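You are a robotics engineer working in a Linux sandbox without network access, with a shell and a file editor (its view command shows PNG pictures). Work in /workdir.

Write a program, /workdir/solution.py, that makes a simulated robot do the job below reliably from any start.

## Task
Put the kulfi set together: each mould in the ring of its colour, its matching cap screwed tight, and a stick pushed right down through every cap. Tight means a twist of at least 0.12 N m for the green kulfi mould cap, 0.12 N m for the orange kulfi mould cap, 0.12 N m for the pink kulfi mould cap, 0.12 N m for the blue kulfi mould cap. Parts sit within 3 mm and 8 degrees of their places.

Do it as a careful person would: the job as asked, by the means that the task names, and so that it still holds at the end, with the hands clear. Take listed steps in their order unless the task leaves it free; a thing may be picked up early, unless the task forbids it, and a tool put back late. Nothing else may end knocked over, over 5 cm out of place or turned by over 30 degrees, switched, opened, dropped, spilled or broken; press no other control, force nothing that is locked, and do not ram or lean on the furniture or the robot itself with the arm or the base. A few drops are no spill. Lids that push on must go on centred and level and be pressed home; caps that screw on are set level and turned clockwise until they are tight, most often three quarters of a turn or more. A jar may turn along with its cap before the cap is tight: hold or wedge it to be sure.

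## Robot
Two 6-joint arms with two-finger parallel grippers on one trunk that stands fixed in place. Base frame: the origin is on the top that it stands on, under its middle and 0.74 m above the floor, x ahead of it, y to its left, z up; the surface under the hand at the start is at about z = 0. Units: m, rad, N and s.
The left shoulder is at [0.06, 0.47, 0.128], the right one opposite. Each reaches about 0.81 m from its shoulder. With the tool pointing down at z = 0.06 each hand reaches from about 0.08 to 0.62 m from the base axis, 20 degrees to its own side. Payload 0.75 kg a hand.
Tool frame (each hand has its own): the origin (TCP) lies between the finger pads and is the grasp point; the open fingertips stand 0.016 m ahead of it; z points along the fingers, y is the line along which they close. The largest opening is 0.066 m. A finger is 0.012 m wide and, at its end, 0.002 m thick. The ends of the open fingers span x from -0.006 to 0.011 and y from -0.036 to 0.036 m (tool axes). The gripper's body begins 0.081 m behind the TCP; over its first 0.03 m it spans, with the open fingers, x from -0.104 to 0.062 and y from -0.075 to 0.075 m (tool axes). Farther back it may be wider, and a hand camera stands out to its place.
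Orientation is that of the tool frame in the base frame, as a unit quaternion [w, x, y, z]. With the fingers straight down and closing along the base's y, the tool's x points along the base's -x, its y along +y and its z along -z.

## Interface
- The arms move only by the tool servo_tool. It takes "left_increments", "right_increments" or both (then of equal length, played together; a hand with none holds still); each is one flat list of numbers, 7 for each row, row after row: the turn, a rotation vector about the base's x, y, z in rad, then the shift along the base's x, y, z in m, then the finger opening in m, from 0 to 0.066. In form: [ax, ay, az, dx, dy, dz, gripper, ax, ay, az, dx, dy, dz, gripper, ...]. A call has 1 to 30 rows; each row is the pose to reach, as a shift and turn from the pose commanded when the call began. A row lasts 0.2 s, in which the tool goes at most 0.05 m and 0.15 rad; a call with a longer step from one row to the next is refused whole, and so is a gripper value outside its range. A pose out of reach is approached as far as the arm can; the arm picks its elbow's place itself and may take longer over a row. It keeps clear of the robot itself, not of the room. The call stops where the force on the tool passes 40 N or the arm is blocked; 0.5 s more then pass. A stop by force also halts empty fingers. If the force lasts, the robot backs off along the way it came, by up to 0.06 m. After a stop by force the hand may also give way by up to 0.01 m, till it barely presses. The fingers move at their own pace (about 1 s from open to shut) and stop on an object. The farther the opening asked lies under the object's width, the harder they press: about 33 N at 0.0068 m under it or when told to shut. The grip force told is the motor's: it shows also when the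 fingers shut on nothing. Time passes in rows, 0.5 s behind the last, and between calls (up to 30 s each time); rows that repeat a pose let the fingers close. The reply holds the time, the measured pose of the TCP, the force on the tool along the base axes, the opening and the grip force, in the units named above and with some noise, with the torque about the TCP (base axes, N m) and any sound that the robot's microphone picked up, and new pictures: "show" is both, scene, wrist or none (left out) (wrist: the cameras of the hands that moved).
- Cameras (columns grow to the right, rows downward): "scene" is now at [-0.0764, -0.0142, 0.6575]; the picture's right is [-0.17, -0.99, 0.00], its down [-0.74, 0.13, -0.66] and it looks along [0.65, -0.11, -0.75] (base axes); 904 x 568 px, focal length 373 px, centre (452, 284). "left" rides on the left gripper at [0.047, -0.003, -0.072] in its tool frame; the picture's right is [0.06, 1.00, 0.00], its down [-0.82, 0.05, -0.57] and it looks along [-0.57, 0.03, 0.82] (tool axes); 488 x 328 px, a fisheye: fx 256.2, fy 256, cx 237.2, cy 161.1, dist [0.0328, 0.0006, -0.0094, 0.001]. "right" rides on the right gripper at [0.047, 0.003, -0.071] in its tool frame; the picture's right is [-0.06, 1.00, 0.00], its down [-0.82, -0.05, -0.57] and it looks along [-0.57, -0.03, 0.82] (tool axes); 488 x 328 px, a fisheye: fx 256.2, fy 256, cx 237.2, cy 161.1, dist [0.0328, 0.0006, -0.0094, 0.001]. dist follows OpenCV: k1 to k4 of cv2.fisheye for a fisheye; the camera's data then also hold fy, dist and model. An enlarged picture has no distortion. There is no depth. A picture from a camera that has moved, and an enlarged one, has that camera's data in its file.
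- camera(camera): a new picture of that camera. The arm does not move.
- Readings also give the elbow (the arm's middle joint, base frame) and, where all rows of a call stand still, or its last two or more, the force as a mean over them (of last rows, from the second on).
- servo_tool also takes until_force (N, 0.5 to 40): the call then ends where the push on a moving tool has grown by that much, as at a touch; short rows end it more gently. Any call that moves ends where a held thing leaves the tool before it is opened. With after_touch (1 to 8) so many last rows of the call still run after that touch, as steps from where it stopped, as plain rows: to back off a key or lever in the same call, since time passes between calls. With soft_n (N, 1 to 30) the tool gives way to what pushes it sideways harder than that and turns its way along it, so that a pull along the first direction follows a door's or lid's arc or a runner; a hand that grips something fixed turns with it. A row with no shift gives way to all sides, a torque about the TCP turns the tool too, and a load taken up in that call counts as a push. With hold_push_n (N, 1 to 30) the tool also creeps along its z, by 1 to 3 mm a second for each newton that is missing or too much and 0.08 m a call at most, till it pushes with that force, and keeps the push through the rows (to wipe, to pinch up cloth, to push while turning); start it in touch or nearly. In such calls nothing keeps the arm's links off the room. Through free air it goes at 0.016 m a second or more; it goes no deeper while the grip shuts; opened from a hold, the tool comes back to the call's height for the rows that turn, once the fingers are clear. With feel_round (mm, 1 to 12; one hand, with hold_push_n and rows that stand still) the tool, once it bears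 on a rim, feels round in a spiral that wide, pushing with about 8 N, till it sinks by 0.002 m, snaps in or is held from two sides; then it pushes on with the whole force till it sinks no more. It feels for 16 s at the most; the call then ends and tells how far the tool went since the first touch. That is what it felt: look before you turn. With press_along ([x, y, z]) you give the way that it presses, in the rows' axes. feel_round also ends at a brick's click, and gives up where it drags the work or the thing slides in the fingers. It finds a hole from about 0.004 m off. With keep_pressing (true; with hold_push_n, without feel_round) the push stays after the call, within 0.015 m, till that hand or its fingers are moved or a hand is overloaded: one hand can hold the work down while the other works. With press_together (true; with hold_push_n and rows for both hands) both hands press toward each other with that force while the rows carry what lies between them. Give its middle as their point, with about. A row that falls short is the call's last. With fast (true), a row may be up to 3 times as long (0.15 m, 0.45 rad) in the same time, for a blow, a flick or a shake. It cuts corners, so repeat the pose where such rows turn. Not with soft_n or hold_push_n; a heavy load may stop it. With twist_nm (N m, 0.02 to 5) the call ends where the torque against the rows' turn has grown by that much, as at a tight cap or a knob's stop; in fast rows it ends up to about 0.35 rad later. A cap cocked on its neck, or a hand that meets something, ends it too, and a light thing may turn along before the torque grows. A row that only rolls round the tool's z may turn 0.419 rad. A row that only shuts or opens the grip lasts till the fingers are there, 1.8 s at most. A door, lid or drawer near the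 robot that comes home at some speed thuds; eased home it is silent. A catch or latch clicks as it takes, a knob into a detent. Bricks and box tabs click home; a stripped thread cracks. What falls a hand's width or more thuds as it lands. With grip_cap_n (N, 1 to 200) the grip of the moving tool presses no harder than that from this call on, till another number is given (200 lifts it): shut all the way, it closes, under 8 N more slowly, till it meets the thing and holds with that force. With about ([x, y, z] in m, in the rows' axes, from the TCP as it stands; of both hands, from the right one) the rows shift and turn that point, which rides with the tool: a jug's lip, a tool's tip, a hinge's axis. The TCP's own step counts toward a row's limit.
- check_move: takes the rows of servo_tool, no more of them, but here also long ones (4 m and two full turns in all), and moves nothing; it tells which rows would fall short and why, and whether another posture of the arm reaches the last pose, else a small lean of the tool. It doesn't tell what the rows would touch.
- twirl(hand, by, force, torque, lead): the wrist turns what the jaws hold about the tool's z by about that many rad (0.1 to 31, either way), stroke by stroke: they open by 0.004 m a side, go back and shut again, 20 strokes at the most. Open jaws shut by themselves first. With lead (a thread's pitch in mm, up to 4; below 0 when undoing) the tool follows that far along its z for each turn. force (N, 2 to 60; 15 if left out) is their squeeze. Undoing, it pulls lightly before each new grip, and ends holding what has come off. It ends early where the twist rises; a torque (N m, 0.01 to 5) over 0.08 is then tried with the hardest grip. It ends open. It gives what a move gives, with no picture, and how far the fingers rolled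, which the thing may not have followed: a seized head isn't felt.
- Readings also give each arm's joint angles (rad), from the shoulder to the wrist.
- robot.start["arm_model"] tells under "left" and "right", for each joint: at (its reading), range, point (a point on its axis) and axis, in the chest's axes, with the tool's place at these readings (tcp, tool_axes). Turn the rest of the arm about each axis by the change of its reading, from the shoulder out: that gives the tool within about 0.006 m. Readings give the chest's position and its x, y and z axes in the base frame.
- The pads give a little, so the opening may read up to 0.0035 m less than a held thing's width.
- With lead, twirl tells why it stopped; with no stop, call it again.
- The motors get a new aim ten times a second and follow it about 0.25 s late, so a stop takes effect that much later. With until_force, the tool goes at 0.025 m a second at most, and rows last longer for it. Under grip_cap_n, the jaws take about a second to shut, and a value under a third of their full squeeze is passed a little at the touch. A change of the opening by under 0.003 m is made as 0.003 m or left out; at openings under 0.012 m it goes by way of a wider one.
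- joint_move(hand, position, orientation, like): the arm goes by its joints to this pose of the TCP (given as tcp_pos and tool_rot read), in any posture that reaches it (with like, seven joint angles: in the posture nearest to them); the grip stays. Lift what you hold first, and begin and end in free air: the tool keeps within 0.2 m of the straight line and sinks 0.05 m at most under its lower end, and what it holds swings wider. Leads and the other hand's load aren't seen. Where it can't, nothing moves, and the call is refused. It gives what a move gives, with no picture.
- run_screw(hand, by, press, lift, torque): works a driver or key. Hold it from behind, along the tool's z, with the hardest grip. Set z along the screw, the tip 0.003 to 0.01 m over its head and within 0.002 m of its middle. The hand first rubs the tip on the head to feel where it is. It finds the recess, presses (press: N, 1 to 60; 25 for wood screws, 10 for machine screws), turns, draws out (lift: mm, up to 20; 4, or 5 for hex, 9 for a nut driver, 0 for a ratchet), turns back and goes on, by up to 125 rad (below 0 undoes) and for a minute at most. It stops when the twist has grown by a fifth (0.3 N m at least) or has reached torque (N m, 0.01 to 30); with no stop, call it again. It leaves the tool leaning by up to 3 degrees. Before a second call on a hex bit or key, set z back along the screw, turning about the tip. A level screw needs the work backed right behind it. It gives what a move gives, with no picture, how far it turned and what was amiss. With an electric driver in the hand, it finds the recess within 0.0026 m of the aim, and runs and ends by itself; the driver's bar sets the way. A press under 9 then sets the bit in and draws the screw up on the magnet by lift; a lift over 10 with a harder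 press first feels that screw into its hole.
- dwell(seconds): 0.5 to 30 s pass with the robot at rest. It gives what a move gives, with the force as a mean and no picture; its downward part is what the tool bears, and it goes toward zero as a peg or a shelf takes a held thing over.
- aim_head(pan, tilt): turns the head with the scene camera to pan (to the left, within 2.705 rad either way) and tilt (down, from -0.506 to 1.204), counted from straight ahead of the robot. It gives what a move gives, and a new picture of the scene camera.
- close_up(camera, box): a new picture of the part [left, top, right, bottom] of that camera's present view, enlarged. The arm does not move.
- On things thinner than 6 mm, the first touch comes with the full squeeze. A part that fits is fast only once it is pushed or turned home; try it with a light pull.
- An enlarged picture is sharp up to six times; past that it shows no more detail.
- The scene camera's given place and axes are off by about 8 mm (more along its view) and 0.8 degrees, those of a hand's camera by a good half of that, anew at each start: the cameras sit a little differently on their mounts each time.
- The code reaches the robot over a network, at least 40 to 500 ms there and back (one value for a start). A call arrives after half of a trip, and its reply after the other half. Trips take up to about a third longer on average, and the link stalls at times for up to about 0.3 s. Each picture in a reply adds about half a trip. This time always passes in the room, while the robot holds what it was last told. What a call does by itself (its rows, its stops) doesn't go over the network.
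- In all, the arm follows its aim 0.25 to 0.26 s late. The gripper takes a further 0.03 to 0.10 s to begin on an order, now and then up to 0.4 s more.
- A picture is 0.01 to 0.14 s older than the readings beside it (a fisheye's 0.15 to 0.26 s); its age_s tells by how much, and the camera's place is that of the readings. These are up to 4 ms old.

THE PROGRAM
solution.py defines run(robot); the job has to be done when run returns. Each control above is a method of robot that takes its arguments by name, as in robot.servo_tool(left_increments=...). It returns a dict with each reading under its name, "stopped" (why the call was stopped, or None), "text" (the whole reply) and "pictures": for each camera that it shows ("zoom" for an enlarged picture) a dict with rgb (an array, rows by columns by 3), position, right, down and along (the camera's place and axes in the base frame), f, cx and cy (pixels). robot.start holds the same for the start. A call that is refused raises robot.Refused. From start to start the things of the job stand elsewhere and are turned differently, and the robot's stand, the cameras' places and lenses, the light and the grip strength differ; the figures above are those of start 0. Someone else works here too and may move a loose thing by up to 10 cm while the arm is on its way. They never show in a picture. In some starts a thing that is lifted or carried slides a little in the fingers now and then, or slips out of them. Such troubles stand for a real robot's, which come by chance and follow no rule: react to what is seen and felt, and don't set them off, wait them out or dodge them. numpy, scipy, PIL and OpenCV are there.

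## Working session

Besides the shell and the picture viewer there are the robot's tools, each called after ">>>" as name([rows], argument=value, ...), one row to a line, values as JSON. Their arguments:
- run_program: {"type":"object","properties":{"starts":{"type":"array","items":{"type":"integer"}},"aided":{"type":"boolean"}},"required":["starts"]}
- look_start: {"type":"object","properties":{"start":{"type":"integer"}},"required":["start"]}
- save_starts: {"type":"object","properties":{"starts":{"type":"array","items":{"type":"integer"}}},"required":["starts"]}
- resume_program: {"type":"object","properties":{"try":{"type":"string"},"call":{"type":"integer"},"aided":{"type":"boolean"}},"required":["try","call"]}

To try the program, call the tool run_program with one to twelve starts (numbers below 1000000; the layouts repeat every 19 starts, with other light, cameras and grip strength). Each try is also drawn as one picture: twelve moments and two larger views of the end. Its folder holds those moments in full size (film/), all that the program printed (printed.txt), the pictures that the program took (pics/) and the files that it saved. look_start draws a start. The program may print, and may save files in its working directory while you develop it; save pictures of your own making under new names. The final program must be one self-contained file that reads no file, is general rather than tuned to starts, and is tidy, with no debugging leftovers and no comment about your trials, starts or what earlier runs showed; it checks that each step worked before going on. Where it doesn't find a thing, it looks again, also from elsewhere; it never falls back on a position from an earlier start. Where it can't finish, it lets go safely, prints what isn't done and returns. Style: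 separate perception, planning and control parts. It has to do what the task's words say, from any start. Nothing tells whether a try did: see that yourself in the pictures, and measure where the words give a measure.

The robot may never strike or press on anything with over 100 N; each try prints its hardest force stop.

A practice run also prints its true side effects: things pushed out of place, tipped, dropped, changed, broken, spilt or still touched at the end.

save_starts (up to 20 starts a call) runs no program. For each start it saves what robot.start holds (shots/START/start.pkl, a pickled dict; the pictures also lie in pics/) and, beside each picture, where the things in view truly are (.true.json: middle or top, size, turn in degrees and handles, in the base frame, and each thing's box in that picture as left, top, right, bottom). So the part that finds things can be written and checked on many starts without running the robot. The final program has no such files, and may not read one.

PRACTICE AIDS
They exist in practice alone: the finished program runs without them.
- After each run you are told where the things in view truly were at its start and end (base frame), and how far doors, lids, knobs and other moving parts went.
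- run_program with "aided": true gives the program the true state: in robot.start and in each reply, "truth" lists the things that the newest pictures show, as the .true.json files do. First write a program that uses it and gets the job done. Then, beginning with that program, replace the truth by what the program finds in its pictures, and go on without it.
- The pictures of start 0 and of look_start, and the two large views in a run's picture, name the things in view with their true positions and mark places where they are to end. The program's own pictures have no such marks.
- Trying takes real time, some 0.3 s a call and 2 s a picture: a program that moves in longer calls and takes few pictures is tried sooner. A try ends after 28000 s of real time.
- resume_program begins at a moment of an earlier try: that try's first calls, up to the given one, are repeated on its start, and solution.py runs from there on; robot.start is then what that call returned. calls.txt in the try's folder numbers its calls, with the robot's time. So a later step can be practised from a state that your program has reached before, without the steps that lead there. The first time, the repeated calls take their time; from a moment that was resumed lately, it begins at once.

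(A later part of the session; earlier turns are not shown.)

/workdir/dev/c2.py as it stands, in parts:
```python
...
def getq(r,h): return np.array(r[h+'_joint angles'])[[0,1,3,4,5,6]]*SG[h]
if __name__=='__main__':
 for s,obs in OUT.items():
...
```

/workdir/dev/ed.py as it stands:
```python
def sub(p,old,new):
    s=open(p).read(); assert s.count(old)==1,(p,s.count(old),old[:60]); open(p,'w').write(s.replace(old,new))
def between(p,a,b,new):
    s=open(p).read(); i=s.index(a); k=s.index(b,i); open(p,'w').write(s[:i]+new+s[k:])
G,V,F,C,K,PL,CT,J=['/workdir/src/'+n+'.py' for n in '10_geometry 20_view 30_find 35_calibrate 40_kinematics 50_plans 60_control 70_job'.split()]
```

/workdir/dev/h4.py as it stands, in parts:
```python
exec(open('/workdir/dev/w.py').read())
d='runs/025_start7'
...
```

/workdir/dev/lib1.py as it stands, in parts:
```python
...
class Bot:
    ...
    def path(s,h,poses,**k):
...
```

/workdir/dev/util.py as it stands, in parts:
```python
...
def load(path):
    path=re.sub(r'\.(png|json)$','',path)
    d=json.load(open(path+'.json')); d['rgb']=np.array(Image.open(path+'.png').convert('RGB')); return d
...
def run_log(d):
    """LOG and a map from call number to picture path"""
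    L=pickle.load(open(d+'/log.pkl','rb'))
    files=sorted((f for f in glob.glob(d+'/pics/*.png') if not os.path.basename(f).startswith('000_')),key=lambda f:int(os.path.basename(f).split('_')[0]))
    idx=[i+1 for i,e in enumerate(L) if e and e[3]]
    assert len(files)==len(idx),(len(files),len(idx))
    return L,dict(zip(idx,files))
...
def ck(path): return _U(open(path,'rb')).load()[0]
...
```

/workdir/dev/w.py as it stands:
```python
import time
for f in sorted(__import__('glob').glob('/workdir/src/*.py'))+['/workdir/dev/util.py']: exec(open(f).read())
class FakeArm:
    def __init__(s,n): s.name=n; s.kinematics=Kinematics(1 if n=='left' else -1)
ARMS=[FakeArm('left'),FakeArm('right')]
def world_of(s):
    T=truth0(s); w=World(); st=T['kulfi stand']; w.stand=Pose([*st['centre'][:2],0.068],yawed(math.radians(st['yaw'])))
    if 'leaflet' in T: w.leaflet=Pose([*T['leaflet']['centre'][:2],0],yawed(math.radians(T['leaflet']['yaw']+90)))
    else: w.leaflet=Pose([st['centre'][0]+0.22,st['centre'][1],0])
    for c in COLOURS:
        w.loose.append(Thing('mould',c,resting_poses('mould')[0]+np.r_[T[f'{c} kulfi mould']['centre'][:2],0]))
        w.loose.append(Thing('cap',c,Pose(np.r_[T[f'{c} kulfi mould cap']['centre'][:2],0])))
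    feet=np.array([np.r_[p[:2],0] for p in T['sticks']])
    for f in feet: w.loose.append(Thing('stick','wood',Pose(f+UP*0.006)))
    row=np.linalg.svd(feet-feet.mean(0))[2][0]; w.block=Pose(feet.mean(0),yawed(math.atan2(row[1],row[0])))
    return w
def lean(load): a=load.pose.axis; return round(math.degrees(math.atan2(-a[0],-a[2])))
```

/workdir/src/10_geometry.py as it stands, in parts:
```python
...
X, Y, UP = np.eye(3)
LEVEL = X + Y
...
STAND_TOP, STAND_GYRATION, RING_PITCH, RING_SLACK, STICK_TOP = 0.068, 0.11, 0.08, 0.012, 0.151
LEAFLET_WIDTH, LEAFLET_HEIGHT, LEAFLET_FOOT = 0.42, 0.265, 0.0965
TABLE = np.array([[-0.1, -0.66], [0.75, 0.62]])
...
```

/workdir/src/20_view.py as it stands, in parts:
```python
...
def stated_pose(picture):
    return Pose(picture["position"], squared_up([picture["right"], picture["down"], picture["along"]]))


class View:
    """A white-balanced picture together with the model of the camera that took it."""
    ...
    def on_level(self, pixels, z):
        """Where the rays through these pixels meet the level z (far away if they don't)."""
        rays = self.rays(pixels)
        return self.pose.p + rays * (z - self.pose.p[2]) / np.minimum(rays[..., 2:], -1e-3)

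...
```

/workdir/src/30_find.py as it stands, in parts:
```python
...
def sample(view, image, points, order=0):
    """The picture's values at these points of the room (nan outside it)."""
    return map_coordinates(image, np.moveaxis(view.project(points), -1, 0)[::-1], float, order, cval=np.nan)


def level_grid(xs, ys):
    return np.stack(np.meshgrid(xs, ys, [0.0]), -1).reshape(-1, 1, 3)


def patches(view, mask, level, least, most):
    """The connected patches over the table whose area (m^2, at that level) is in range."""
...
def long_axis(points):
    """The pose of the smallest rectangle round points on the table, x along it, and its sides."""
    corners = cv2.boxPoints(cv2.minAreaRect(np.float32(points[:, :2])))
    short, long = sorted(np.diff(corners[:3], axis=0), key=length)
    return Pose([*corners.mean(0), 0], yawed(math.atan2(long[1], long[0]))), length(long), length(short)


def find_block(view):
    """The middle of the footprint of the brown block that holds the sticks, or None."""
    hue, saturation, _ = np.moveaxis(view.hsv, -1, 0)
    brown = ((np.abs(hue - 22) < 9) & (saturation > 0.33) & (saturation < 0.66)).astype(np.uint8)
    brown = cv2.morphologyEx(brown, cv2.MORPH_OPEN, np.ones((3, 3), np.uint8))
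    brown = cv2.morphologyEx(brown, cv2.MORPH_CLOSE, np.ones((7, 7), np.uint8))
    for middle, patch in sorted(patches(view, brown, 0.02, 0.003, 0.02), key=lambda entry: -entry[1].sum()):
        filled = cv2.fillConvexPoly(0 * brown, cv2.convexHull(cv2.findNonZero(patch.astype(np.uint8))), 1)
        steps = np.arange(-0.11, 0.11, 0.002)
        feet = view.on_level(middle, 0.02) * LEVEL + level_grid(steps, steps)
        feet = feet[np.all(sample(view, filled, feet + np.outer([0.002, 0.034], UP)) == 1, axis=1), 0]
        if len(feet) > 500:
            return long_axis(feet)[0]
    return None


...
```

View /workdir/v/a.png

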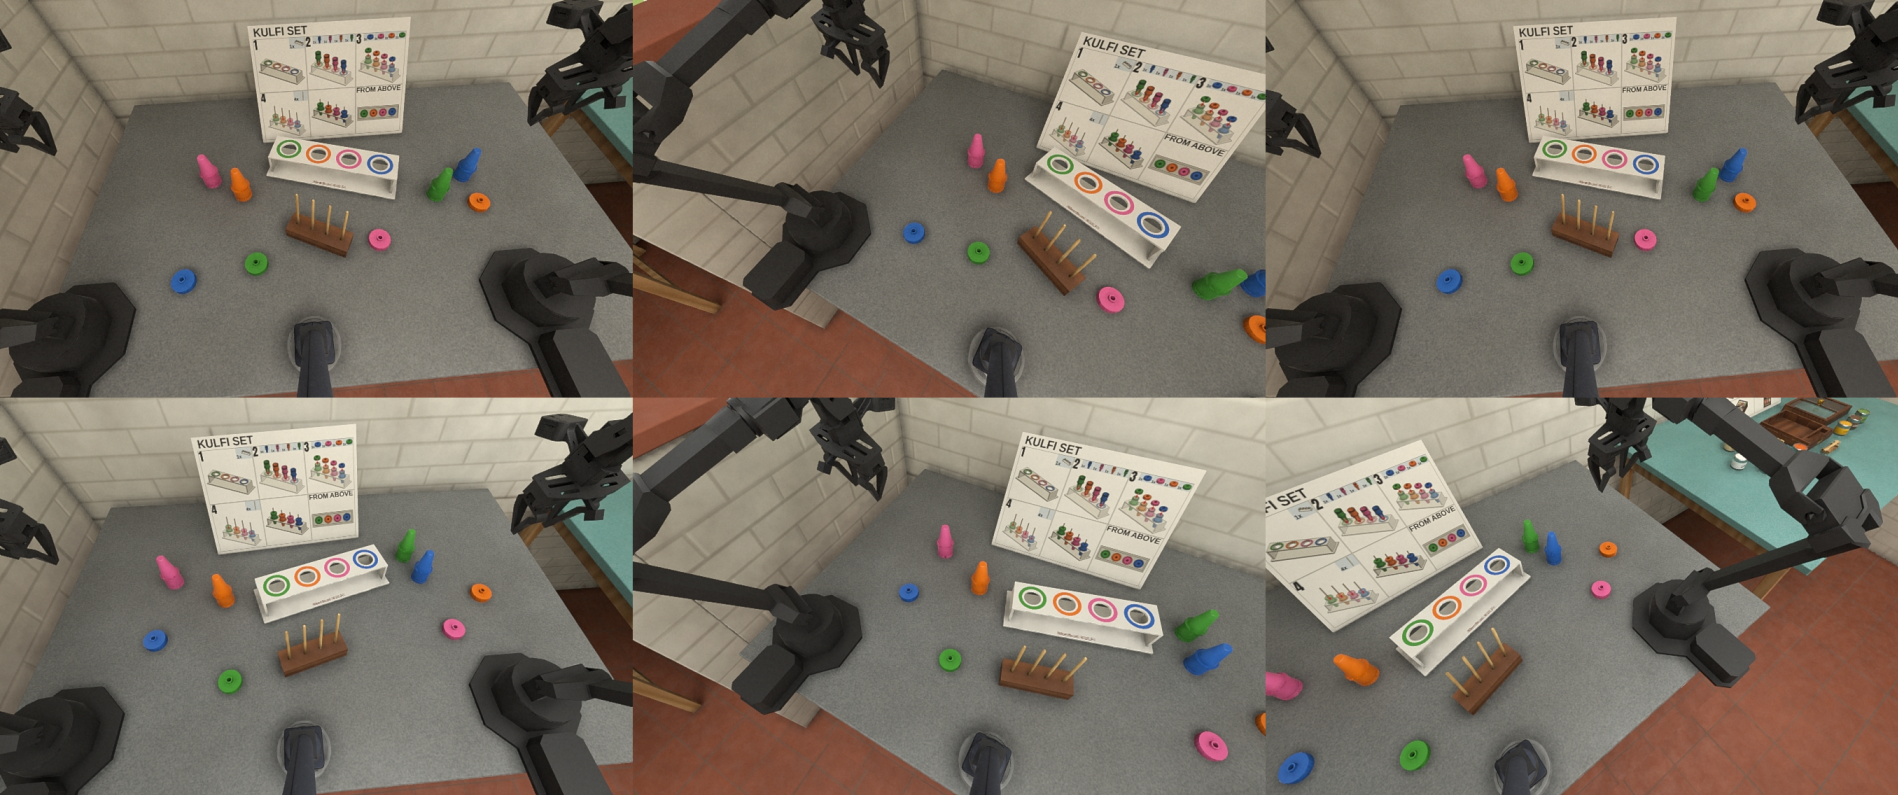

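```bash
cd /workdir; cat > /tmp/a.py <<'E'
exec(open('/workdir/dev/w.py').read())
from multiprocessing import Pool
def cands(view):
    hue, saturation, _ = np.moveaxis(view.hsv, -1, 0)
    brown = ((np.abs(hue - 22) < 9) & (saturation > 0.33) & (saturation < 0.66)).astype(np.uint8)
    brown = cv2.morphologyEx(brown, cv2.MORPH_OPEN, np.ones((3, 3), np.uint8))
    brown = cv2.morphologyEx(brown, cv2.MORPH_CLOSE, np.ones((7, 7), np.uint8))
    out=[]
    for middle, patch in sorted(patches(view, brown, 0.02, 0.003, 0.02), key=lambda entry: -entry[1].sum()):
        filled = cv2.fillConvexPoly(0 * brown, cv2.convexHull(cv2.findNonZero(patch.astype(np.uint8))), 1)
        steps = np.arange(-0.11, 0.11, 0.002)
        feet = view.on_level(middle, 0.02) * LEVEL + level_grid(steps, steps)
        feet = feet[np.all(sample(view, filled, feet + np.outer([0.002, 0.034], UP)) == 1, axis=1), 0]
        if len(feet) > 100:
            P,l,s=long_axis(feet); h=view.hsv[patch]
            out.append((P.p[0],P.p[1],l,s,len(feet),patch[[0,-1]].any() or patch[:,[0,-1]].any(),*np.percentile(h[:,0],[10,50,90]),*np.percentile(h[:,1],[10,50,90])))
    return out
def one(d):
    L,P=run_log(d); cks=sorted((int(os.path.basename(f)[3:-4]),f) for f in glob.glob(d+'/ck_*.pkl')); j=ck(cks[0][1]); res=[]
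    for k in [k for k in P if 'scene' in P[k] and L[k-1][0]=='camera' and k>cks[0][0]][:8]:
        p=load(P[k]); v=View(p,stated_pose(p)@j.rig.scene_mount,j.rig.casts['scene']); res.append((d,k,cands(v)))
    return res
if __name__=='__main__':
    R=sum(Pool(8).map(one,sorted(glob.glob('/workdir/runs/02[67]_start*'))),[])
    good=np.array([c for d,k,cs in R for c in cs if 0.1<c[0]<0.3 and abs(c[1])<0.15]); 
    print(len(R),len(good)); print(np.percentile(good,[0,2,50,98,100],axis=0))
    for d,k,cs in R:
        g=[c for c in cs if 0.1<c[0]<0.3 and abs(c[1])<0.15]
        if len(g)!=1 or len(cs)>1 or abs(g[0][2]-0.15)>0.012 or abs(g[0][3]-0.05)>0.012: print(d[-11:],k,[np.round(c,3).tolist() for c in cs])
E
nproc; python /tmp/a.py
```

```text
2
192 168
[[   0.1107   -0.1083    0.1472    0.0514 1827.        0.       18.7928   20.6656   23.5094    0.4101    0.4639    0.5065]
 [   0.1151   -0.107     0.1472    0.0518 1831.34      0.       18.8946   20.7777   24.1177    0.4135    0.465     0.509 ]
 [   0.1858   -0.046     0.1503    0.0529 1925.        0.       20.0493   21.5586   25.6578    0.4437    0.5033    0.5422]
 [   0.2352    0.0272    0.1521    0.0544 1978.64      0.       20.8616   22.6418   26.9986    0.4663    0.5298    0.5903]
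 [   0.2354    0.0273    0.1524    0.055  1999.        0.       20.9845   22.7183   27.121     0.47      0.5321    0.5938]]
026_start20 54 [[0.141, -0.08, 0.148, 0.053, 1889.0, 0.0, 19.831, 21.334, 25.583, 0.433, 0.491, 0.542], [-0.008, -0.666, 0.082, 0.046, 527.0, 1.0, 14.389, 15.339, 16.238, 0.469, 0.531, 0.562]]
026_start20 103 [[0.141, -0.08, 0.148, 0.053, 1888.0, 0.0, 19.629, 21.366, 25.653, 0.433, 0.492, 0.541], [-0.007, -0.667, 0.084, 0.048, 558.0, 1.0, 14.26, 15.301, 16.221, 0.466, 0.533, 0.562]]
026_start20 149 [[0.14, -0.08, 0.148, 0.053, 1889.0, 0.0, 19.783, 21.353, 25.707, 0.434, 0.492, 0.541], [-0.007, -0.667, 0.082, 0.048, 538.0, 1.0, 14.252, 15.245, 16.162, 0.469, 0.531, 0.56]]
026_start20 200 [[0.14, -0.08, 0.148, 0.053, 1888.0, 0.0, 19.792, 21.386, 25.901, 0.434, 0.492, 0.542], [-0.001, -0.648, 0.077, 0.049, 511.0, 1.0, 14.231, 15.199, 16.152, 0.463, 0.531, 0.562]]
026_start20 245 [[0.141, -0.08, 0.148, 0.053, 1888.0, 0.0, 19.795, 21.33, 25.783, 0.434, 0.493, 0.541], [-0.007, -0.665, 0.08, 0.046, 515.0, 1.0, 14.213, 15.268, 16.165, 0.469, 0.531, 0.561]]
026_start20 337 [[0.141, -0.08, 0.148, 0.053, 1885.0, 0.0, 19.724, 21.292, 25.868, 0.433, 0.493, 0.542], [-0.008, -0.667, 0.08, 0.048, 534.0, 1.0, 14.234, 15.256, 16.214, 0.469, 0.532, 0.56]]
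026_start20 409 [[0.141, -0.08, 0.148, 0.053, 1889.0, 0.0, 19.785, 21.332, 25.727, 0.434, 0.493, 0.541], [-0.008, -0.667, 0.082, 0.048, 531.0, 1.0, 14.29, 15.294, 16.238, 0.466, 0.533, 0.562]]
026_start20 506 [[0.14, -0.08, 0.148, 0.053, 1890.0, 0.0, 19.73, 21.324, 25.681, 0.434, 0.493, 0.54], [-0.007, -0.665, 0.08, 0.046, 505.0, 1.0, 14.258, 15.201, 16.144, 0.473, 0.532, 0.561]]
026_start22 149 [[0.234, -0.077, 0.15, 0.053, 1925.0, 0.0, 20.511, 22.034, 25.076, 0.457, 0.52, 0.569], [-0.093, -0.321, 0.146, 0.034, 1071.0, 1.0, 12.736, 13.222, 13.842, 0.386, 0.47, 0.491]]
026_start22 197 [[0.234, -0.077, 0.15, 0.053, 1922.0, 0.0, 20.365, 22.018, 25.028, 0.456, 0.52, 0.57], [-0.097, -0.357, 0.071, 0.035, 422.0, 1.0, 12.758, 13.243, 13.762, 0.39, 0.472, 0.494]]
026_start22 264 [[0.234, -0.077, 0.151, 0.053, 1925.0, 0.0, 20.31, 21.93, 25.144, 0.457, 0.519, 0.569], [-0.093, -0.32, 0.143, 0.036, 1011.0, 1.0, 12.675, 13.224, 13.869, 0.389, 0.473, 0.49]]
026_start22 337 [[0.234, -0.077, 0.15, 0.053, 1921.0, 0.0, 20.279, 21.904, 25.071, 0.457, 0.521, 0.569], [-0.097, -0.315, 0.16, 0.036, 1117.0, 1.0, 12.655, 13.245, 13.87, 0.386, 0.471, 0.49]]
026_start27 56 [[0.235, -0.024, 0.147, 0.052, 1869.0, 0.0, 20.152, 22.153, 25.675, 0.456, 0.521, 0.562], [-0.077, -0.281, 0.188, 0.026, 1002.0, 1.0, 12.267, 13.476, 14.686, 0.387, 0.466, 0.495], [-0.08, -0.54, 0.034, 0.018, 105.0, 1.0, 13.19, 14.203, 15.5, 0.412, 0.499, 0.527]]
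026_start27 71 [[0.235, -0.024, 0.147, 0.053, 1877.0, 0.0, 20.218, 22.105, 25.454, 0.456, 0.522, 0.562], [-0.071, -0.278, 0.199, 0.027, 1065.0, 1.0, 12.241, 13.479, 14.737, 0.386, 0.467, 0.494], [-0.075, -0.536, 0.039, 0.018, 118.0, 1.0, 13.267, 14.365, 15.569, 0.41, 0.499, 0.531]]
026_start27 73 [[0.235, -0.024, 0.147, 0.053, 1877.0, 0.0, 20.314, 22.235, 25.504, 0.454, 0.523, 0.564], [-0.07, -0.278, 0.206, 0.028, 1057.0, 1.0, 12.371, 13.507, 14.733, 0.385, 0.467, 0.494], [-0.077, -0.535, 0.042, 0.018, 115.0, 1.0, 13.269, 14.332, 15.377, 0.411, 0.501, 0.53]]
026_start27 89 [[0.235, -0.025, 0.147, 0.053, 1890.0, 0.0, 20.346, 22.204, 25.649, 0.456, 0.522, 0.566], [-0.071, -0.277, 0.199, 0.027, 1049.0, 1.0, 12.37, 13.534, 14.755, 0.384, 0.467, 0.496], [-0.078, -0.535, 0.04, 0.018, 119.0, 1.0, 13.031, 14.175, 15.447, 0.411, 0.5, 0.529]]
026_start27 104 [[0.235, -0.024, 0.147, 0.053, 1874.0, 0.0, 20.116, 22.137, 25.577, 0.454, 0.522, 0.564], [-0.077, -0.334, 0.086, 0.028, 555.0, 1.0, 12.334, 13.547, 14.815, 0.389, 0.47, 0.495], [-0.077, -0.534, 0.041, 0.018, 115.0, 1.0, 13.103, 14.339, 15.416, 0.411, 0.499, 0.529]]
026_start27 152 [[0.235, -0.024, 0.147, 0.053, 1879.0, 0.0, 20.272, 22.248, 25.559, 0.456, 0.523, 0.563], [-0.077, -0.302, 0.146, 0.026, 787.0, 1.0, 12.294, 13.481, 14.684, 0.387, 0.472, 0.496], [-0.076, -0.535, 0.039, 0.018, 118.0, 1.0, 13.157, 14.309, 15.504, 0.415, 0.501, 0.529]]
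026_start27 197 [[0.235, -0.024, 0.147, 0.053, 1878.0, 0.0, 20.164, 22.155, 25.584, 0.458, 0.523, 0.562], [-0.074, -0.323, 0.106, 0.027, 619.0, 1.0, 12.52, 13.558, 14.665, 0.393, 0.475, 0.498], [-0.076, -0.536, 0.039, 0.017, 111.0, 1.0, 13.08, 14.185, 15.332, 0.41, 0.499, 0.525]]
026_start27 242 [[0.235, -0.025, 0.147, 0.053, 1870.0, 0.0, 20.065, 22.176, 25.528, 0.456, 0.524, 0.564], [-0.077, -0.279, 0.192, 0.028, 1038.0, 1.0, 12.293, 13.526, 14.78, 0.385, 0.466, 0.494], [-0.077, -0.534, 0.043, 0.019, 123.0, 1.0, 13.108, 14.149, 15.287, 0.407, 0.498, 0.528]]
026_start34 57 [[0.126, -0.159, 0.15, 0.051, 1852.0, 0.0, 19.774, 21.33, 26.432, 0.426, 0.478, 0.521]]
026_start34 106 [[0.126, -0.159, 0.151, 0.051, 1857.0, 0.0, 19.762, 21.237, 26.466, 0.427, 0.478, 0.52]]
026_start34 151 [[0.125, -0.16, 0.15, 0.051, 1853.0, 0.0, 19.793, 21.295, 26.382, 0.428, 0.479, 0.52]]
026_start34 197 [[0.126, -0.159, 0.151, 0.051, 1861.0, 0.0, 19.635, 21.208, 26.5, 0.427, 0.48, 0.522]]
026_start34 242 [[0.126, -0.159, 0.151, 0.051, 1861.0, 0.0, 19.723, 21.164, 26.469, 0.426, 0.479, 0.521]]
026_start34 275 [[0.126, -0.159, 0.151, 0.051, 1856.0, 0.0, 19.645, 21.242, 26.485, 0.427, 0.48, 0.521]]
026_start34 352 [[0.126, -0.159, 0.15, 0.051, 1853.0, 0.0, 19.647, 21.275, 26.373, 0.428, 0.479, 0.522]]
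026_start34 414 [[0.126, -0.159, 0.151, 0.051, 1855.0, 0.0, 19.695, 21.237, 26.332, 0.426, 0.479, 0.521]]
026_start47 56 [[0.202, -0.198, 0.148, 0.052, 1878.0, 0.0, 20.046, 21.754, 25.229, 0.455, 0.511, 0.564]]
026_start47 106 [[0.202, -0.198, 0.148, 0.052, 1869.0, 0.0, 19.981, 21.706, 25.148, 0.455, 0.511, 0.565]]
026_start47 152 [[0.202, -0.198, 0.148, 0.053, 1866.0, 0.0, 19.97, 21.653, 24.985, 0.457, 0.511, 0.565]]
026_start47 198 [[0.202, -0.198, 0.148, 0.052, 1867.0, 0.0, 19.961, 21.66, 25.209, 0.457, 0.512, 0.564]]
026_start47 265 [[0.202, -0.198, 0.148, 0.052, 1864.0, 0.0, 19.865, 21.493, 24.999, 0.457, 0.51, 0.565]]
026_start47 326 [[0.202, -0.198, 0.148, 0.052, 1864.0, 0.0, 19.814, 21.495, 24.902, 0.455, 0.511, 0.565]]
026_start47 427 [[0.202, -0.198, 0.148, 0.053, 1869.0, 0.0, 19.789, 21.568, 24.837, 0.454, 0.511, 0.565]]
026_start47 504 [[0.202, -0.198, 0.148, 0.052, 1865.0, 0.0, 19.862, 21.599, 24.932, 0.456, 0.511, 0.564]]
026_start55 61 [[0.22, -0.078, 0.15, 0.053, 1926.0, 0.0, 20.853, 22.718, 26.393, 0.453, 0.519, 0.583], [-0.094, -0.563, 0.072, 0.031, 365.0, 1.0, 13.651, 14.486, 15.37, 0.418, 0.491, 0.519]]
026_start55 107 [[0.22, -0.078, 0.15, 0.053, 1926.0, 0.0, 20.804, 22.55, 26.563, 0.455, 0.517, 0.583], [-0.094, -0.562, 0.072, 0.033, 373.0, 1.0, 13.645, 14.508, 15.405, 0.419, 0.491, 0.52]]
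026_start55 155 [[-0.094, -0.251, 0.218, 0.04, 1760.0, 1.0, 12.678, 13.571, 14.503, 0.4, 0.469, 0.491], [0.22, -0.078, 0.15, 0.053, 1927.0, 0.0, 20.836, 22.645, 26.601, 0.453, 0.522, 0.581], [-0.094, -0.562, 0.072, 0.032, 367.0, 1.0, 13.617, 14.47, 15.338, 0.42, 0.492, 0.519]]
026_start55 207 [[-0.094, -0.253, 0.218, 0.04, 1760.0, 1.0, 12.703, 13.598, 14.554, 0.401, 0.469, 0.492], [0.22, -0.078, 0.15, 0.053, 1925.0, 0.0, 20.866, 22.637, 26.606, 0.454, 0.521, 0.582], [-0.094, -0.562, 0.072, 0.032, 368.0, 1.0, 13.538, 14.447, 15.403, 0.418, 0.492, 0.52]]
026_start59 56 [[0.196, 0.022, 0.148, 0.052, 1832.0, 0.0, 19.474, 21.119, 25.743, 0.426, 0.486, 0.52], [0.003, -0.665, 0.05, 0.03, 207.0, 1.0, 13.761, 14.921, 29.479, 0.419, 0.494, 0.522]]
026_start59 104 [[0.196, 0.022, 0.148, 0.052, 1832.0, 0.0, 19.593, 21.155, 25.717, 0.426, 0.486, 0.52], [0.005, -0.653, 0.048, 0.028, 191.0, 1.0, 13.753, 14.856, 29.52, 0.421, 0.494, 0.52]]
026_start59 154 [[0.196, 0.022, 0.148, 0.052, 1831.0, 0.0, 19.535, 21.165, 25.537, 0.426, 0.487, 0.52], [0.005, -0.654, 0.048, 0.028, 190.0, 1.0, 13.806, 14.924, 29.507, 0.417, 0.494, 0.519]]
026_start59 202 [[0.196, 0.022, 0.148, 0.051, 1827.0, 0.0, 19.509, 21.156, 25.359, 0.427, 0.486, 0.52], [0.001, -0.665, 0.048, 0.03, 193.0, 1.0, 13.737, 14.879, 29.535, 0.421, 0.494, 0.52]]
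026_start59 273 [[0.196, 0.022, 0.148, 0.052, 1831.0, 0.0, 19.456, 21.148, 25.455, 0.426, 0.485, 0.52], [0.005, -0.655, 0.045, 0.027, 181.0, 1.0, 13.731, 14.874, 29.535, 0.421, 0.495, 0.519], [-0.092, -0.581, 0.043, 0.028, 225.0, 1.0, 12.908, 13.446, 13.974, 0.4, 0.486, 0.51]]
026_start59 344 [[0.196, 0.022, 0.148, 0.052, 1831.0, 0.0, 19.568, 21.171, 25.609, 0.425, 0.486, 0.52], [0.004, -0.654, 0.043, 0.025, 173.0, 1.0, 13.877, 14.902, 29.555, 0.421, 0.493, 0.518], [-0.091, -0.58, 0.054, 0.031, 317.0, 1.0, 12.87, 13.396, 13.979, 0.412, 0.489, 0.507]]
026_start59 440 [[0.196, 0.021, 0.148, 0.052, 1835.0, 0.0, 19.547, 21.19, 25.65, 0.427, 0.486, 0.52], [0.001, -0.664, 0.044, 0.026, 177.0, 1.0, 13.858, 15.036, 29.479, 0.422, 0.494, 0.519]]
026_start59 469 [[0.196, 0.022, 0.148, 0.052, 1838.0, 0.0, 19.501, 21.176, 25.393, 0.427, 0.486, 0.52], [0.001, -0.664, 0.046, 0.026, 174.0, 1.0, 13.81, 14.954, 29.596, 0.421, 0.493, 0.518], [-0.096, -0.574, 0.066, 0.035, 377.0, 1.0, 12.725, 13.316, 13.9, 0.414, 0.488, 0.508]]
027_start23 59 [[0.199, -0.031, 0.151, 0.053, 1928.0, 0.0, 20.254, 21.802, 25.797, 0.449, 0.505, 0.539], [-0.085, -0.291, 0.212, 0.03, 1247.0, 1.0, 12.731, 13.459, 14.38, 0.388, 0.465, 0.492], [-0.088, -0.568, 0.057, 0.028, 270.0, 1.0, 13.242, 14.041, 14.864, 0.413, 0.492, 0.521]]
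027_start23 106 [[-0.081, -0.282, 0.219, 0.029, 1231.0, 1.0, 12.721, 13.487, 14.352, 0.39, 0.466, 0.492], [0.199, -0.031, 0.151, 0.053, 1929.0, 0.0, 20.2, 21.785, 25.62, 0.452, 0.505, 0.539], [-0.087, -0.568, 0.056, 0.029, 268.0, 1.0, 13.328, 14.11, 14.901, 0.412, 0.492, 0.521]]
027_start23 158 [[0.2, -0.031, 0.151, 0.054, 1943.0, 0.0, 20.239, 21.834, 25.965, 0.449, 0.504, 0.538], [-0.08, -0.32, 0.158, 0.029, 967.0, 1.0, 12.727, 13.444, 14.359, 0.397, 0.475, 0.495], [-0.087, -0.567, 0.057, 0.029, 265.0, 1.0, 13.322, 14.137, 14.921, 0.415, 0.491, 0.521]]
027_start23 204 [[0.2, -0.031, 0.151, 0.054, 1935.0, 0.0, 20.293, 21.908, 25.96, 0.451, 0.503, 0.539], [-0.085, -0.292, 0.214, 0.03, 1242.0, 1.0, 12.74, 13.483, 14.389, 0.388, 0.468, 0.493], [-0.087, -0.568, 0.056, 0.028, 261.0, 1.0, 13.248, 14.103, 14.995, 0.417, 0.494, 0.522]]
027_start23 280 [[-0.082, -0.285, 0.219, 0.029, 1231.0, 1.0, 12.663, 13.436, 14.334, 0.389, 0.464, 0.492], [0.199, -0.031, 0.151, 0.054, 1937.0, 0.0, 20.302, 21.874, 26.202, 0.451, 0.504, 0.539], [-0.087, -0.568, 0.056, 0.028, 262.0, 1.0, 13.227, 14.067, 14.924, 0.416, 0.492, 0.521]]
027_start36 61 [[0.222, -0.08, 0.152, 0.054, 1976.0, 0.0, 20.525, 22.204, 25.067, 0.463, 0.525, 0.589], [-0.082, 0.136, 0.17, 0.016, 427.0, 1.0, 13.229, 13.751, 14.385, 0.406, 0.49, 0.512]]
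027_start36 105 [[0.222, -0.08, 0.152, 0.054, 1973.0, 0.0, 20.636, 22.164, 25.04, 0.464, 0.526, 0.59], [-0.082, 0.132, 0.166, 0.016, 431.0, 1.0, 13.133, 13.679, 14.365, 0.404, 0.489, 0.513]]
027_start36 153 [[0.222, -0.08, 0.152, 0.054, 1989.0, 0.0, 20.573, 22.151, 25.172, 0.462, 0.526, 0.589], [-0.082, 0.132, 0.166, 0.016, 431.0, 1.0, 13.134, 13.67, 14.386, 0.403, 0.488, 0.511]]
027_start36 202 [[0.222, -0.08, 0.152, 0.054, 1974.0, 0.0, 20.416, 22.061, 24.83, 0.464, 0.527, 0.59], [-0.082, 0.134, 0.162, 0.016, 421.0, 1.0, 13.195, 13.754, 14.371, 0.403, 0.491, 0.513]]
027_start36 274 [[0.222, -0.08, 0.152, 0.054, 1976.0, 0.0, 20.503, 22.073, 25.005, 0.465, 0.527, 0.59], [-0.075, 0.135, 0.172, 0.016, 428.0, 1.0, 13.169, 13.722, 14.399, 0.405, 0.49, 0.512]]
027_start36 311 [[0.222, -0.08, 0.152, 0.054, 1976.0, 0.0, 20.495, 22.187, 25.043, 0.464, 0.527, 0.591], [-0.082, 0.136, 0.17, 0.016, 429.0, 1.0, 13.202, 13.759, 14.381, 0.405, 0.49, 0.512]]
027_start65 59 [[-0.09, -0.263, 0.218, 0.038, 1710.0, 1.0, 12.455, 13.489, 14.676, 0.404, 0.476, 0.498], [0.231, -0.031, 0.151, 0.053, 1934.0, 0.0, 20.51, 22.235, 25.851, 0.451, 0.519, 0.556]]
027_start65 83 [[-0.093, -0.316, 0.172, 0.04, 1542.0, 1.0, 12.525, 13.498, 14.579, 0.411, 0.48, 0.499], [0.231, -0.03, 0.152, 0.053, 1943.0, 0.0, 20.545, 22.381, 25.891, 0.456, 0.521, 0.559], [-0.081, -0.124, 0.176, 0.026, 874.0, 1.0, 12.512, 13.557, 14.775, 0.392, 0.46, 0.491]]
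027_start65 131 [[-0.092, -0.262, 0.218, 0.038, 1685.0, 1.0, 12.441, 13.463, 14.588, 0.404, 0.474, 0.497], [0.231, -0.031, 0.151, 0.053, 1933.0, 0.0, 20.431, 22.258, 25.987, 0.451, 0.519, 0.558]]
027_start65 182 [[-0.092, -0.265, 0.218, 0.038, 1712.0, 1.0, 12.56, 13.51, 14.588, 0.405, 0.476, 0.498], [0.232, -0.031, 0.151, 0.054, 1956.0, 0.0, 20.463, 22.36, 25.999, 0.452, 0.521, 0.559]]
027_start66 56 [[0.209, -0.201, 0.15, 0.053, 1929.0, 0.0, 20.406, 21.745, 25.74, 0.455, 0.513, 0.563]]
027_start66 105 [[0.209, -0.201, 0.149, 0.053, 1926.0, 0.0, 20.295, 21.727, 25.589, 0.457, 0.512, 0.563]]
027_start66 150 [[0.209, -0.201, 0.149, 0.053, 1928.0, 0.0, 20.229, 21.75, 25.651, 0.457, 0.513, 0.564]]
027_start66 196 [[0.209, -0.201, 0.15, 0.053, 1932.0, 0.0, 20.277, 21.626, 25.524, 0.455, 0.514, 0.563]]
027_start66 257 [[0.209, -0.201, 0.15, 0.053, 1930.0, 0.0, 20.298, 21.601, 25.676, 0.455, 0.514, 0.563]]
027_start66 304 [[0.209, -0.201, 0.15, 0.053, 1931.0, 0.0, 20.174, 21.659, 25.465, 0.455, 0.513, 0.563]]
027_start66 338 [[0.209, -0.201, 0.149, 0.053, 1929.0, 0.0, 20.172, 21.603, 25.648, 0.456, 0.513, 0.563]]
027_start66 340 [[0.213, -0.205, 0.15, 0.055, 1996.0, 0.0, 20.146, 21.591, 24.56, 0.462, 0.515, 0.567]]
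```

```bash
cd /workdir; python - <<'E'
exec(open('dev/ed.py').read())
sub(F,'''    for middle, patch in sorted(patches(view, brown, 0.02, 0.003, 0.02), key=lambda entry: -entry[1].sum()):
''','''    for middle, patch in patches(view, brown, 0.02, 0.003, 0.02):
''')
sub(F,'''        if len(feet) > 500:
            return long_axis(feet)[0]
''','''        if len(feet) > 500 and not (patch[[0, -1]].any() or patch[:, [0, -1]].any()):
            place, *sides = long_axis(feet)
            if np.allclose(sides, BLOCK_SIDES, rtol=0.2):
                return place
''')
sub(G,'''LEAFLET_WIDTH, LEAFLET_HEIGHT''','''BLOCK_SIDES = (0.15, 0.052)
LEAFLET_WIDTH, LEAFLET_HEIGHT''')
E
cat src/40_kinematics.py; sed -n 9,19p runs/027_start65/printed.txt | cut -c1-250;  sed -n 140,153p runs/027_start65/printed.txt | cut -c1-250
```

```text
# ======================================================================================
# Planning: the arms and the room
# ======================================================================================

OPEN = 0.066
SHOULDER = np.eye(6)[1]
FINGERTIP = 0.016
FINGER_CORNERS = np.array([[0.0075, -0.0336, FINGERTIP], [0.0075, 0.0336, FINGERTIP]])


class Kinematics:
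    """One arm's waist, shoulder, elbow, forearm roll, wrist pitch and wrist roll."""

    UPPER_ARM, CROOK, FOREARM, HAND = math.hypot(0.0595, 0.3), math.atan2(0.0595, 0.3), 0.3, 0.2
    LOW = np.array([-2.9, -1.7, 0.48, -2.8, 0.2, -2.86])
    HIGH = np.array([2.9, 1.17, 2.95, 2.8, 2.08, 2.86])

    def __init__(self, side):
        self.side, self.shoulder = side, np.array([0.06, 0.47 * side, 0.128])

    def links(self, q):
        """The elbow, the wrist and the pose of the tool."""
        elbow = self.shoulder + yawed(q[0], q[1] + self.CROOK)[:, 2] * self.UPPER_ARM
        forearm = yawed(q[0], q[1] + q[2])
        wrist = elbow + forearm[:, 2] * self.FOREARM
        R = forearm @ yawed(*q[3:])
        return elbow, wrist, Pose(wrist + R[:, 2] * self.HAND, R)

    def pose(self, q):
        return self.links(q)[2]

    def joints(self, pose):
        wrist = pose.p - pose.axis * self.HAND - self.shoulder
        a, b = self.UPPER_ARM, self.FOREARM
        bend = math.acos(np.clip((wrist @ wrist - a * a - b * b) / (2 * a * b), -1, 1))
        waist = math.atan2(wrist[1], wrist[0])
        upper = angle(wrist, UP) - math.atan2(b * math.sin(bend), a + b * math.cos(bend))
        M = yawed(waist, upper + bend).T @ pose.R
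        return np.array([waist, upper - self.CROOK, bend + self.CROOK, math.atan2(M[1, 2], M[0, 2]),
                         angle(M[:, 2], UP), math.atan2(M[2, 1], -M[2, 0])])

    def solve(self, pose):
        """The joints for a pose, or None if it isn't comfortably within reach."""
        q = self.joints(pose)
        return q if np.all((q >= self.LOW) & (q <= self.HIGH)) else None

    def distance(self, point):
        return length((point - self.shoulder) * LEVEL)

    def outward(self, point):
        return unit((point - self.shoulder) * LEVEL)

    def facing(self, point, lean=0.0, roll=0.0):
        """The tool at a point, pointing down and leaning away from the shoulder."""
        heading = self.outward(point)
        return Pose(point, yawed(math.atan2(heading[1], heading[0]), math.pi - lean, roll))

    def leaned(self, pose, pivot):
        """The pose, leaned outward about a point no more than it takes to reach it."""
        sideways = np.cross(self.outward(pivot), UP)
        for lean in np.radians(np.arange(0, 40, 0.5)):
            R = turn(sideways * lean)
            tilted = Pose(pivot + R @ (pose.p - pivot), R @ pose.R)
            q = self.joints(tilted)
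            if q[2] >= self.LOW[2] and q[4] <= self.HIGH[4]:
                return tilted
        raise Setback("a place is out of reach")

    def jacobian(self, q, point):
        """How a point that rides with the tool moves with each joint."""
        return np.stack([(self.pose(q + 1e-5 * d) @ point - self.pose(q) @ point) / 1e-5 for d in np.eye(6)], 1)

    def rest(self):
        return self.joints(self.facing(np.array([0.29, 0.43 * self.side, 0.3]), 0.2))


# Bodies are rows of balls: x, y, z and radius.
HAND_BODY = np.array([(x, y, -0.094, 0.02) for x in (-0.016, 0.016) for y in (-0.058, -0.03, 0, 0.03, 0.058)]
                     + [(0.047, 0, -0.082, 0.019), (-0.06, 0, -0.115, 0.025), (-0.092, 0, -0.112, 0.03),
                        (-0.095, 0, -0.135, 0.03), (0, 0, -0.135, 0.042), (0, 0, -0.19, 0.04)])


def finger_balls(opening):
    return np.array([(0.0025 + sx * (0.004 + 0.13 * s), sy * (opening / 2 + 0.002 + 0.25 * s),
                      FINGERTIP - 0.003 - s, 0.003 + 0.25 * s)
                     for s in (0, 0.008, 0.018, 0.03, 0.045, 0.062) for sx in (-1, 1) for sy in (-1, 1)])


def solid_balls(solid):
    return np.array([(0, 0, h0 + (h1 - h0) * f, r0 + (r1 - r0) * f) for r0, h0, r1, h1 in solid
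                     for f in np.linspace(0, 1, 2 + int((h1 - h0) / 0.015))])


def placed(pose, balls):
    return np.c_[pose @ balls[:, :3], balls[:, 3]]


def hand_balls(opening, load=None):
    """The hand in tool axes; `load` is a Thing whose pose is given in those axes."""
    carried = [placed(load.pose, solid_balls(load.solid))] if load else []
    return np.concatenate([HAND_BODY, finger_balls(opening)] + carried)


def lowest(balls):
    return (balls[:, 2] - balls[:, 3]).min()


def arm_balls(kinematics, q, hand):
    elbow, wrist, tool = kinematics.links(q)
    crook = kinematics.shoulder + yawed(q[0], q[1])[:, 2] * kinematics.UPPER_ARM * math.cos(kinematics.CROOK)
    return np.concatenate([placed(tool, hand), np.c_[[*np.linspace(wrist, elbow, 6)[1:], crook], np.full(6, 0.04)]])


def separation(a, b):
    return (np.linalg.norm(a[:, None, :3] - b[None, :, :3], axis=-1) - a[:, None, 3] - b[None, :, 3]).min()


class Obstacles:
    """Boxes with rounded upright edges, each as (pose, half sizes, rounding)."""

    def __init__(self, shapes):
        self.p = np.array([pose.p for pose, _, _ in shapes])
        self.R = np.array([pose.R for pose, _, _ in shapes])
        self.half = np.array([half for _, half, _ in shapes])[:, None]
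        self.rounding = np.array([rounding for _, _, rounding in shapes])[:, None]

    def clearance(self, balls):
        out = np.abs((balls[None, :, :3] - self.p[:, None]) @ self.R) - self.half
        aside = np.linalg.norm(np.maximum(out[..., :2], 0), axis=-1) - self.rounding
        apart = np.hypot(np.maximum(aside, 0), np.maximum(out[..., 2], 0))
        return (apart + np.minimum(np.maximum(aside, out[..., 2]), 0) - balls[:, 3]).min()


def pillar(pose, radius, bottom, top):
    return pose @ Pose(UP * (bottom + top) / 2), (0, 0, (top - bottom) / 2), radius


class World:
    """What is known of the table: the stand, the leaflet, the stick block and the parts.

    `fitted` holds the parts that were put into the set, by kind and ring; `done` names those
    of them that were checked to be home.
    """

    def __init__(self):
        self.stand = self.origin = self.leaflet = self.block = None
        self.loose, self.fitted, self.done = [], {}, set()

    def ring(self, colour):
        return self.stand @ ring_offset(colour)

    def home(self, kind, colour):
        """The pose of a part in the finished set."""
        return Pose(self.ring(colour) + UP * (HOME_HEIGHT[kind] - STAND_TOP))

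    def move_stand(self, pose):
        """Note where the stand is now; what is fitted in it has gone along."""
        if not self.origin or length(pose.p - self.stand.p) > 0.05:
            self.origin = pose
        for thing in self.fitted.values():
            thing.pose = pose @ self.stand.inverse() @ thing.pose
        self.stand = pose

    def is_mirage(self, eye, thing):
        """Whether what looks like a part is a drawing on the leaflet or a bit of the stick block."""
        if self.leaflet:
            x, y, z = np.abs(self.leaflet.inverse() @ np.linspace(thing.middle, eye, 200)).T
            if np.any((y < LEAFLET_WIDTH / 2) & (x / LEAFLET_FOOT + z / LEAFLET_HEIGHT < 1)):
                return True
        on_block = self.block and np.all(np.abs(self.block.inverse() @ thing.middle)[:2] < (0.085, 0.035))
        return bool(on_block) and thing.kind != "stick"

    def add(self, thing):
        """Note a loose part, unless it is known already or all of its kind are accounted for."""
        alike = [other for other in [*self.loose, *self.fitted.values()] if other.serves(thing.kind, thing.colour)]
        known = any(length(other.middle - thing.middle) < 0.02 for other in alike)
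        if not known and len(alike) < (len(COLOURS) if thing.kind == "stick" else 1):
            self.loose.append(thing)

    def note_stack(self, colour, kinds):
        """Note which parts a ring holds."""
        for kind in KINDS:
            if kind in kinds:
                self.fitted.setdefault((kind, colour), Thing(kind, "wood" if kind == "stick" else colour, self.home(kind, colour)))
            else:
                self.fitted.pop((kind, colour), None)
                self.done.discard((kind, colour))

    def without(self, thing):
        rest = copy.copy(self)
        rest.loose = [other for other in self.loose if other is not thing]
        return rest

    def obstacles(self, without=(), stand=True, table=False, balls=()):
        shapes = [pillar(Pose(), 0.055, 0, 0.06), pillar(Pose(-X * 0.01), 0.035, 0, 0.7),
                  (Pose([0.3, TABLE[1, 1] + 0.1, 0.5]), (1, 0.1, 1), 0)]
        shapes += [pillar(Pose(ball[:3]), ball[3], -ball[3], ball[3]) for ball in balls]
        for side in (-1, 1):
            base = Pose([0.06, 0.47 * side, 0])
            shapes += [pillar(base, 0.11, 0, 0.015), pillar(base, 0.075, 0, 0.17)]
        if table:
            shapes.append((Pose(-UP), (2, 2, 1), 0))
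        if stand and self.stand:
            shapes += [(self.stand + -UP * STAND_TOP / 2, (0.167, 0.042, STAND_TOP / 2), 0),
                       (self.stand + -UP * (STAND_TOP - 0.003), (0.176, 0.056, 0.003), 0)]
        if self.leaflet:
            slope = np.array([LEAFLET_FOOT, 0, LEAFLET_HEIGHT])
            for way in (0, math.pi):
                face = self.leaflet @ Pose(R=yawed(way)) @ along(slope / 2 - X * LEAFLET_FOOT, slope)
                shapes.append((face, (0.015, LEAFLET_WIDTH / 2 + 0.005, length(slope) / 2), 0))
        if self.block:
            shapes.append((self.block + UP * 0.018, (0.077, 0.027, 0.018), 0))
        for thing in [*self.loose, *self.fitted.values()]:
            if thing not in without:
                shapes += [pillar(thing.pose, max(r0, r1), h0, h1) for r0, h0, r1, h1 in thing.solid]
        return Obstacles(shapes)


def plan_route(kinematics, obstacles, start, goal, hand):
    """Joint waypoints from start to goal that rise over whatever is in the way."""
    ends = [(kinematics.pose(q).p, obstacles.clearance(arm_balls(kinematics, q, hand))) for q in (start, goal)]

    def slack(q):
        here = kinematics.pose(q).p
        needed = min([0.04] + [clear - 0.004 + 0.25 * length(here - end) for end, clear in ends])
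        return obstacles.clearance(arm_balls(kinematics, q, hand)) - needed

    def raised(q, height):
        """Lifted by the shoulder, and by the elbow once the upper arm would lean far back."""
        tool = kinematics.pose(q)
        rise, lever = max(height - lowest(placed(tool, hand)), 0), kinematics.distance(tool.p)
        shoulder = min(rise / lever, 0.7, max(q[1] + 0.2, 0))
        elbow = min((rise - shoulder * lever) / kinematics.FOREARM, 0.7) if shoulder < 0.7 else 0
        lifted = q + [0, -shoulder, -elbow, 0, elbow * math.cos(q[3]), 0]
        return np.clip(lifted, np.minimum(q, kinematics.LOW), np.maximum(q, kinematics.HIGH))

    best = (-np.inf, None)
    for height in (0, 0.16, 0.2, 0.25, 0.31, 0.37):
        corners = [start, raised(start, height), raised(goal, height), goal]
        worst = min(slack(q) for a, b in zip(corners, corners[1:])
                    for q in np.linspace(a, b, 2 + int(np.abs(b - a) @ [20, 20, 12, 8, 8, 5])))
        best = max(best, (worst, corners[1:]), key=lambda entry: entry[0])
        if worst >= 0:
            break
    return best[1]

#63 parts ['wsL311,16', 'gmv331,-344', 'gc^174,116', 'omv372,159', 'oc^295,-443', 'pmv421,244', 'pc^211,-172', 'bmv387,-433', 'bc^145,275', 'wsL300,-31', 'wsL281,-69', 'wsL294,-8'] done 0 fitted 0 leaflet [668. -96.   0.] [0.657, -0.099, 0.133] block
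#63 DRAG green [-30.1  10.9  -0. ]
#67   ring green OK shift [ 0.2 -0.3  0.4] sup 0.531 48.0 48 0.0
#80 checkpoint 80
#82   stand [412.7 -73.1  68. ] -102.0
#82   stack green {}
#82   stack orange {}
#82   stack pink {}
#82   stack blue {}
#85 parts ['wsL311,16', 'gmv331,-344', 'gc^174,116', 'omv372,159', 'oc^295,-443', 'pmv421,244', 'pc^211,-172', 'bmv387,-433', 'bc^146,275', 'wsL299,-31', 'wsL281,-69', 'wsL261,-107'] done 0 fitted 0 leaflet [660. -96.   0.] [0.657, -0.099, 0.133] blo
#85 ==== DO fit_mould green t 150.8 real 583
#297 checkpoint 297
#301   stand [412.2 -72.9  68. ] -101.8
#301   headopening 0.0203 score 0.66 [436.2  45.9 112. ] [-0.6  1.4  0. ]
#301   stack green {'mould': [-0.6, 1.4, 0.0]}
#301   headopening 0.0203 score 0.58 [420.4 -34.8 112. ] [ 0. -1.  0.]
#301   stack orange {'mould': [0.0, -1.0, 0.0]}
#301   headopening 0.0203 score 0.54 [ 404.4 -113.3  112. ] [ 0.4 -1.2  0. ]
#301   stack pink {'mould': [0.4, -1.2, 0.0]}
#301   headopening 0.0203 score 0.59 [ 387.6 -190.2  112. ] [0.  0.2 0. ]
#301   stack blue {'mould': [0.0, 0.2, 0.0]}
#306 parts ['gc^174,116', 'oc^295,-444', 'pc^211,-172', 'bc^146,275', 'wsL301,-32', 'wsL282,-71', 'wsL263,-108', 'wsL296,-9'] done 4 fitted 4 leaflet [660. -96.   0.] [0.657, -0.099, 0.133] block [ -92.  -283.2    0. ]
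#306 ==== DO fit_cap green t 539.9 real 2331
#306 (setback in) fit_cap pick_up ['fit_cap', 'start_cap', 'fetch', 'pick_up']
Setback: there is no way to get the green cap to its ring
```

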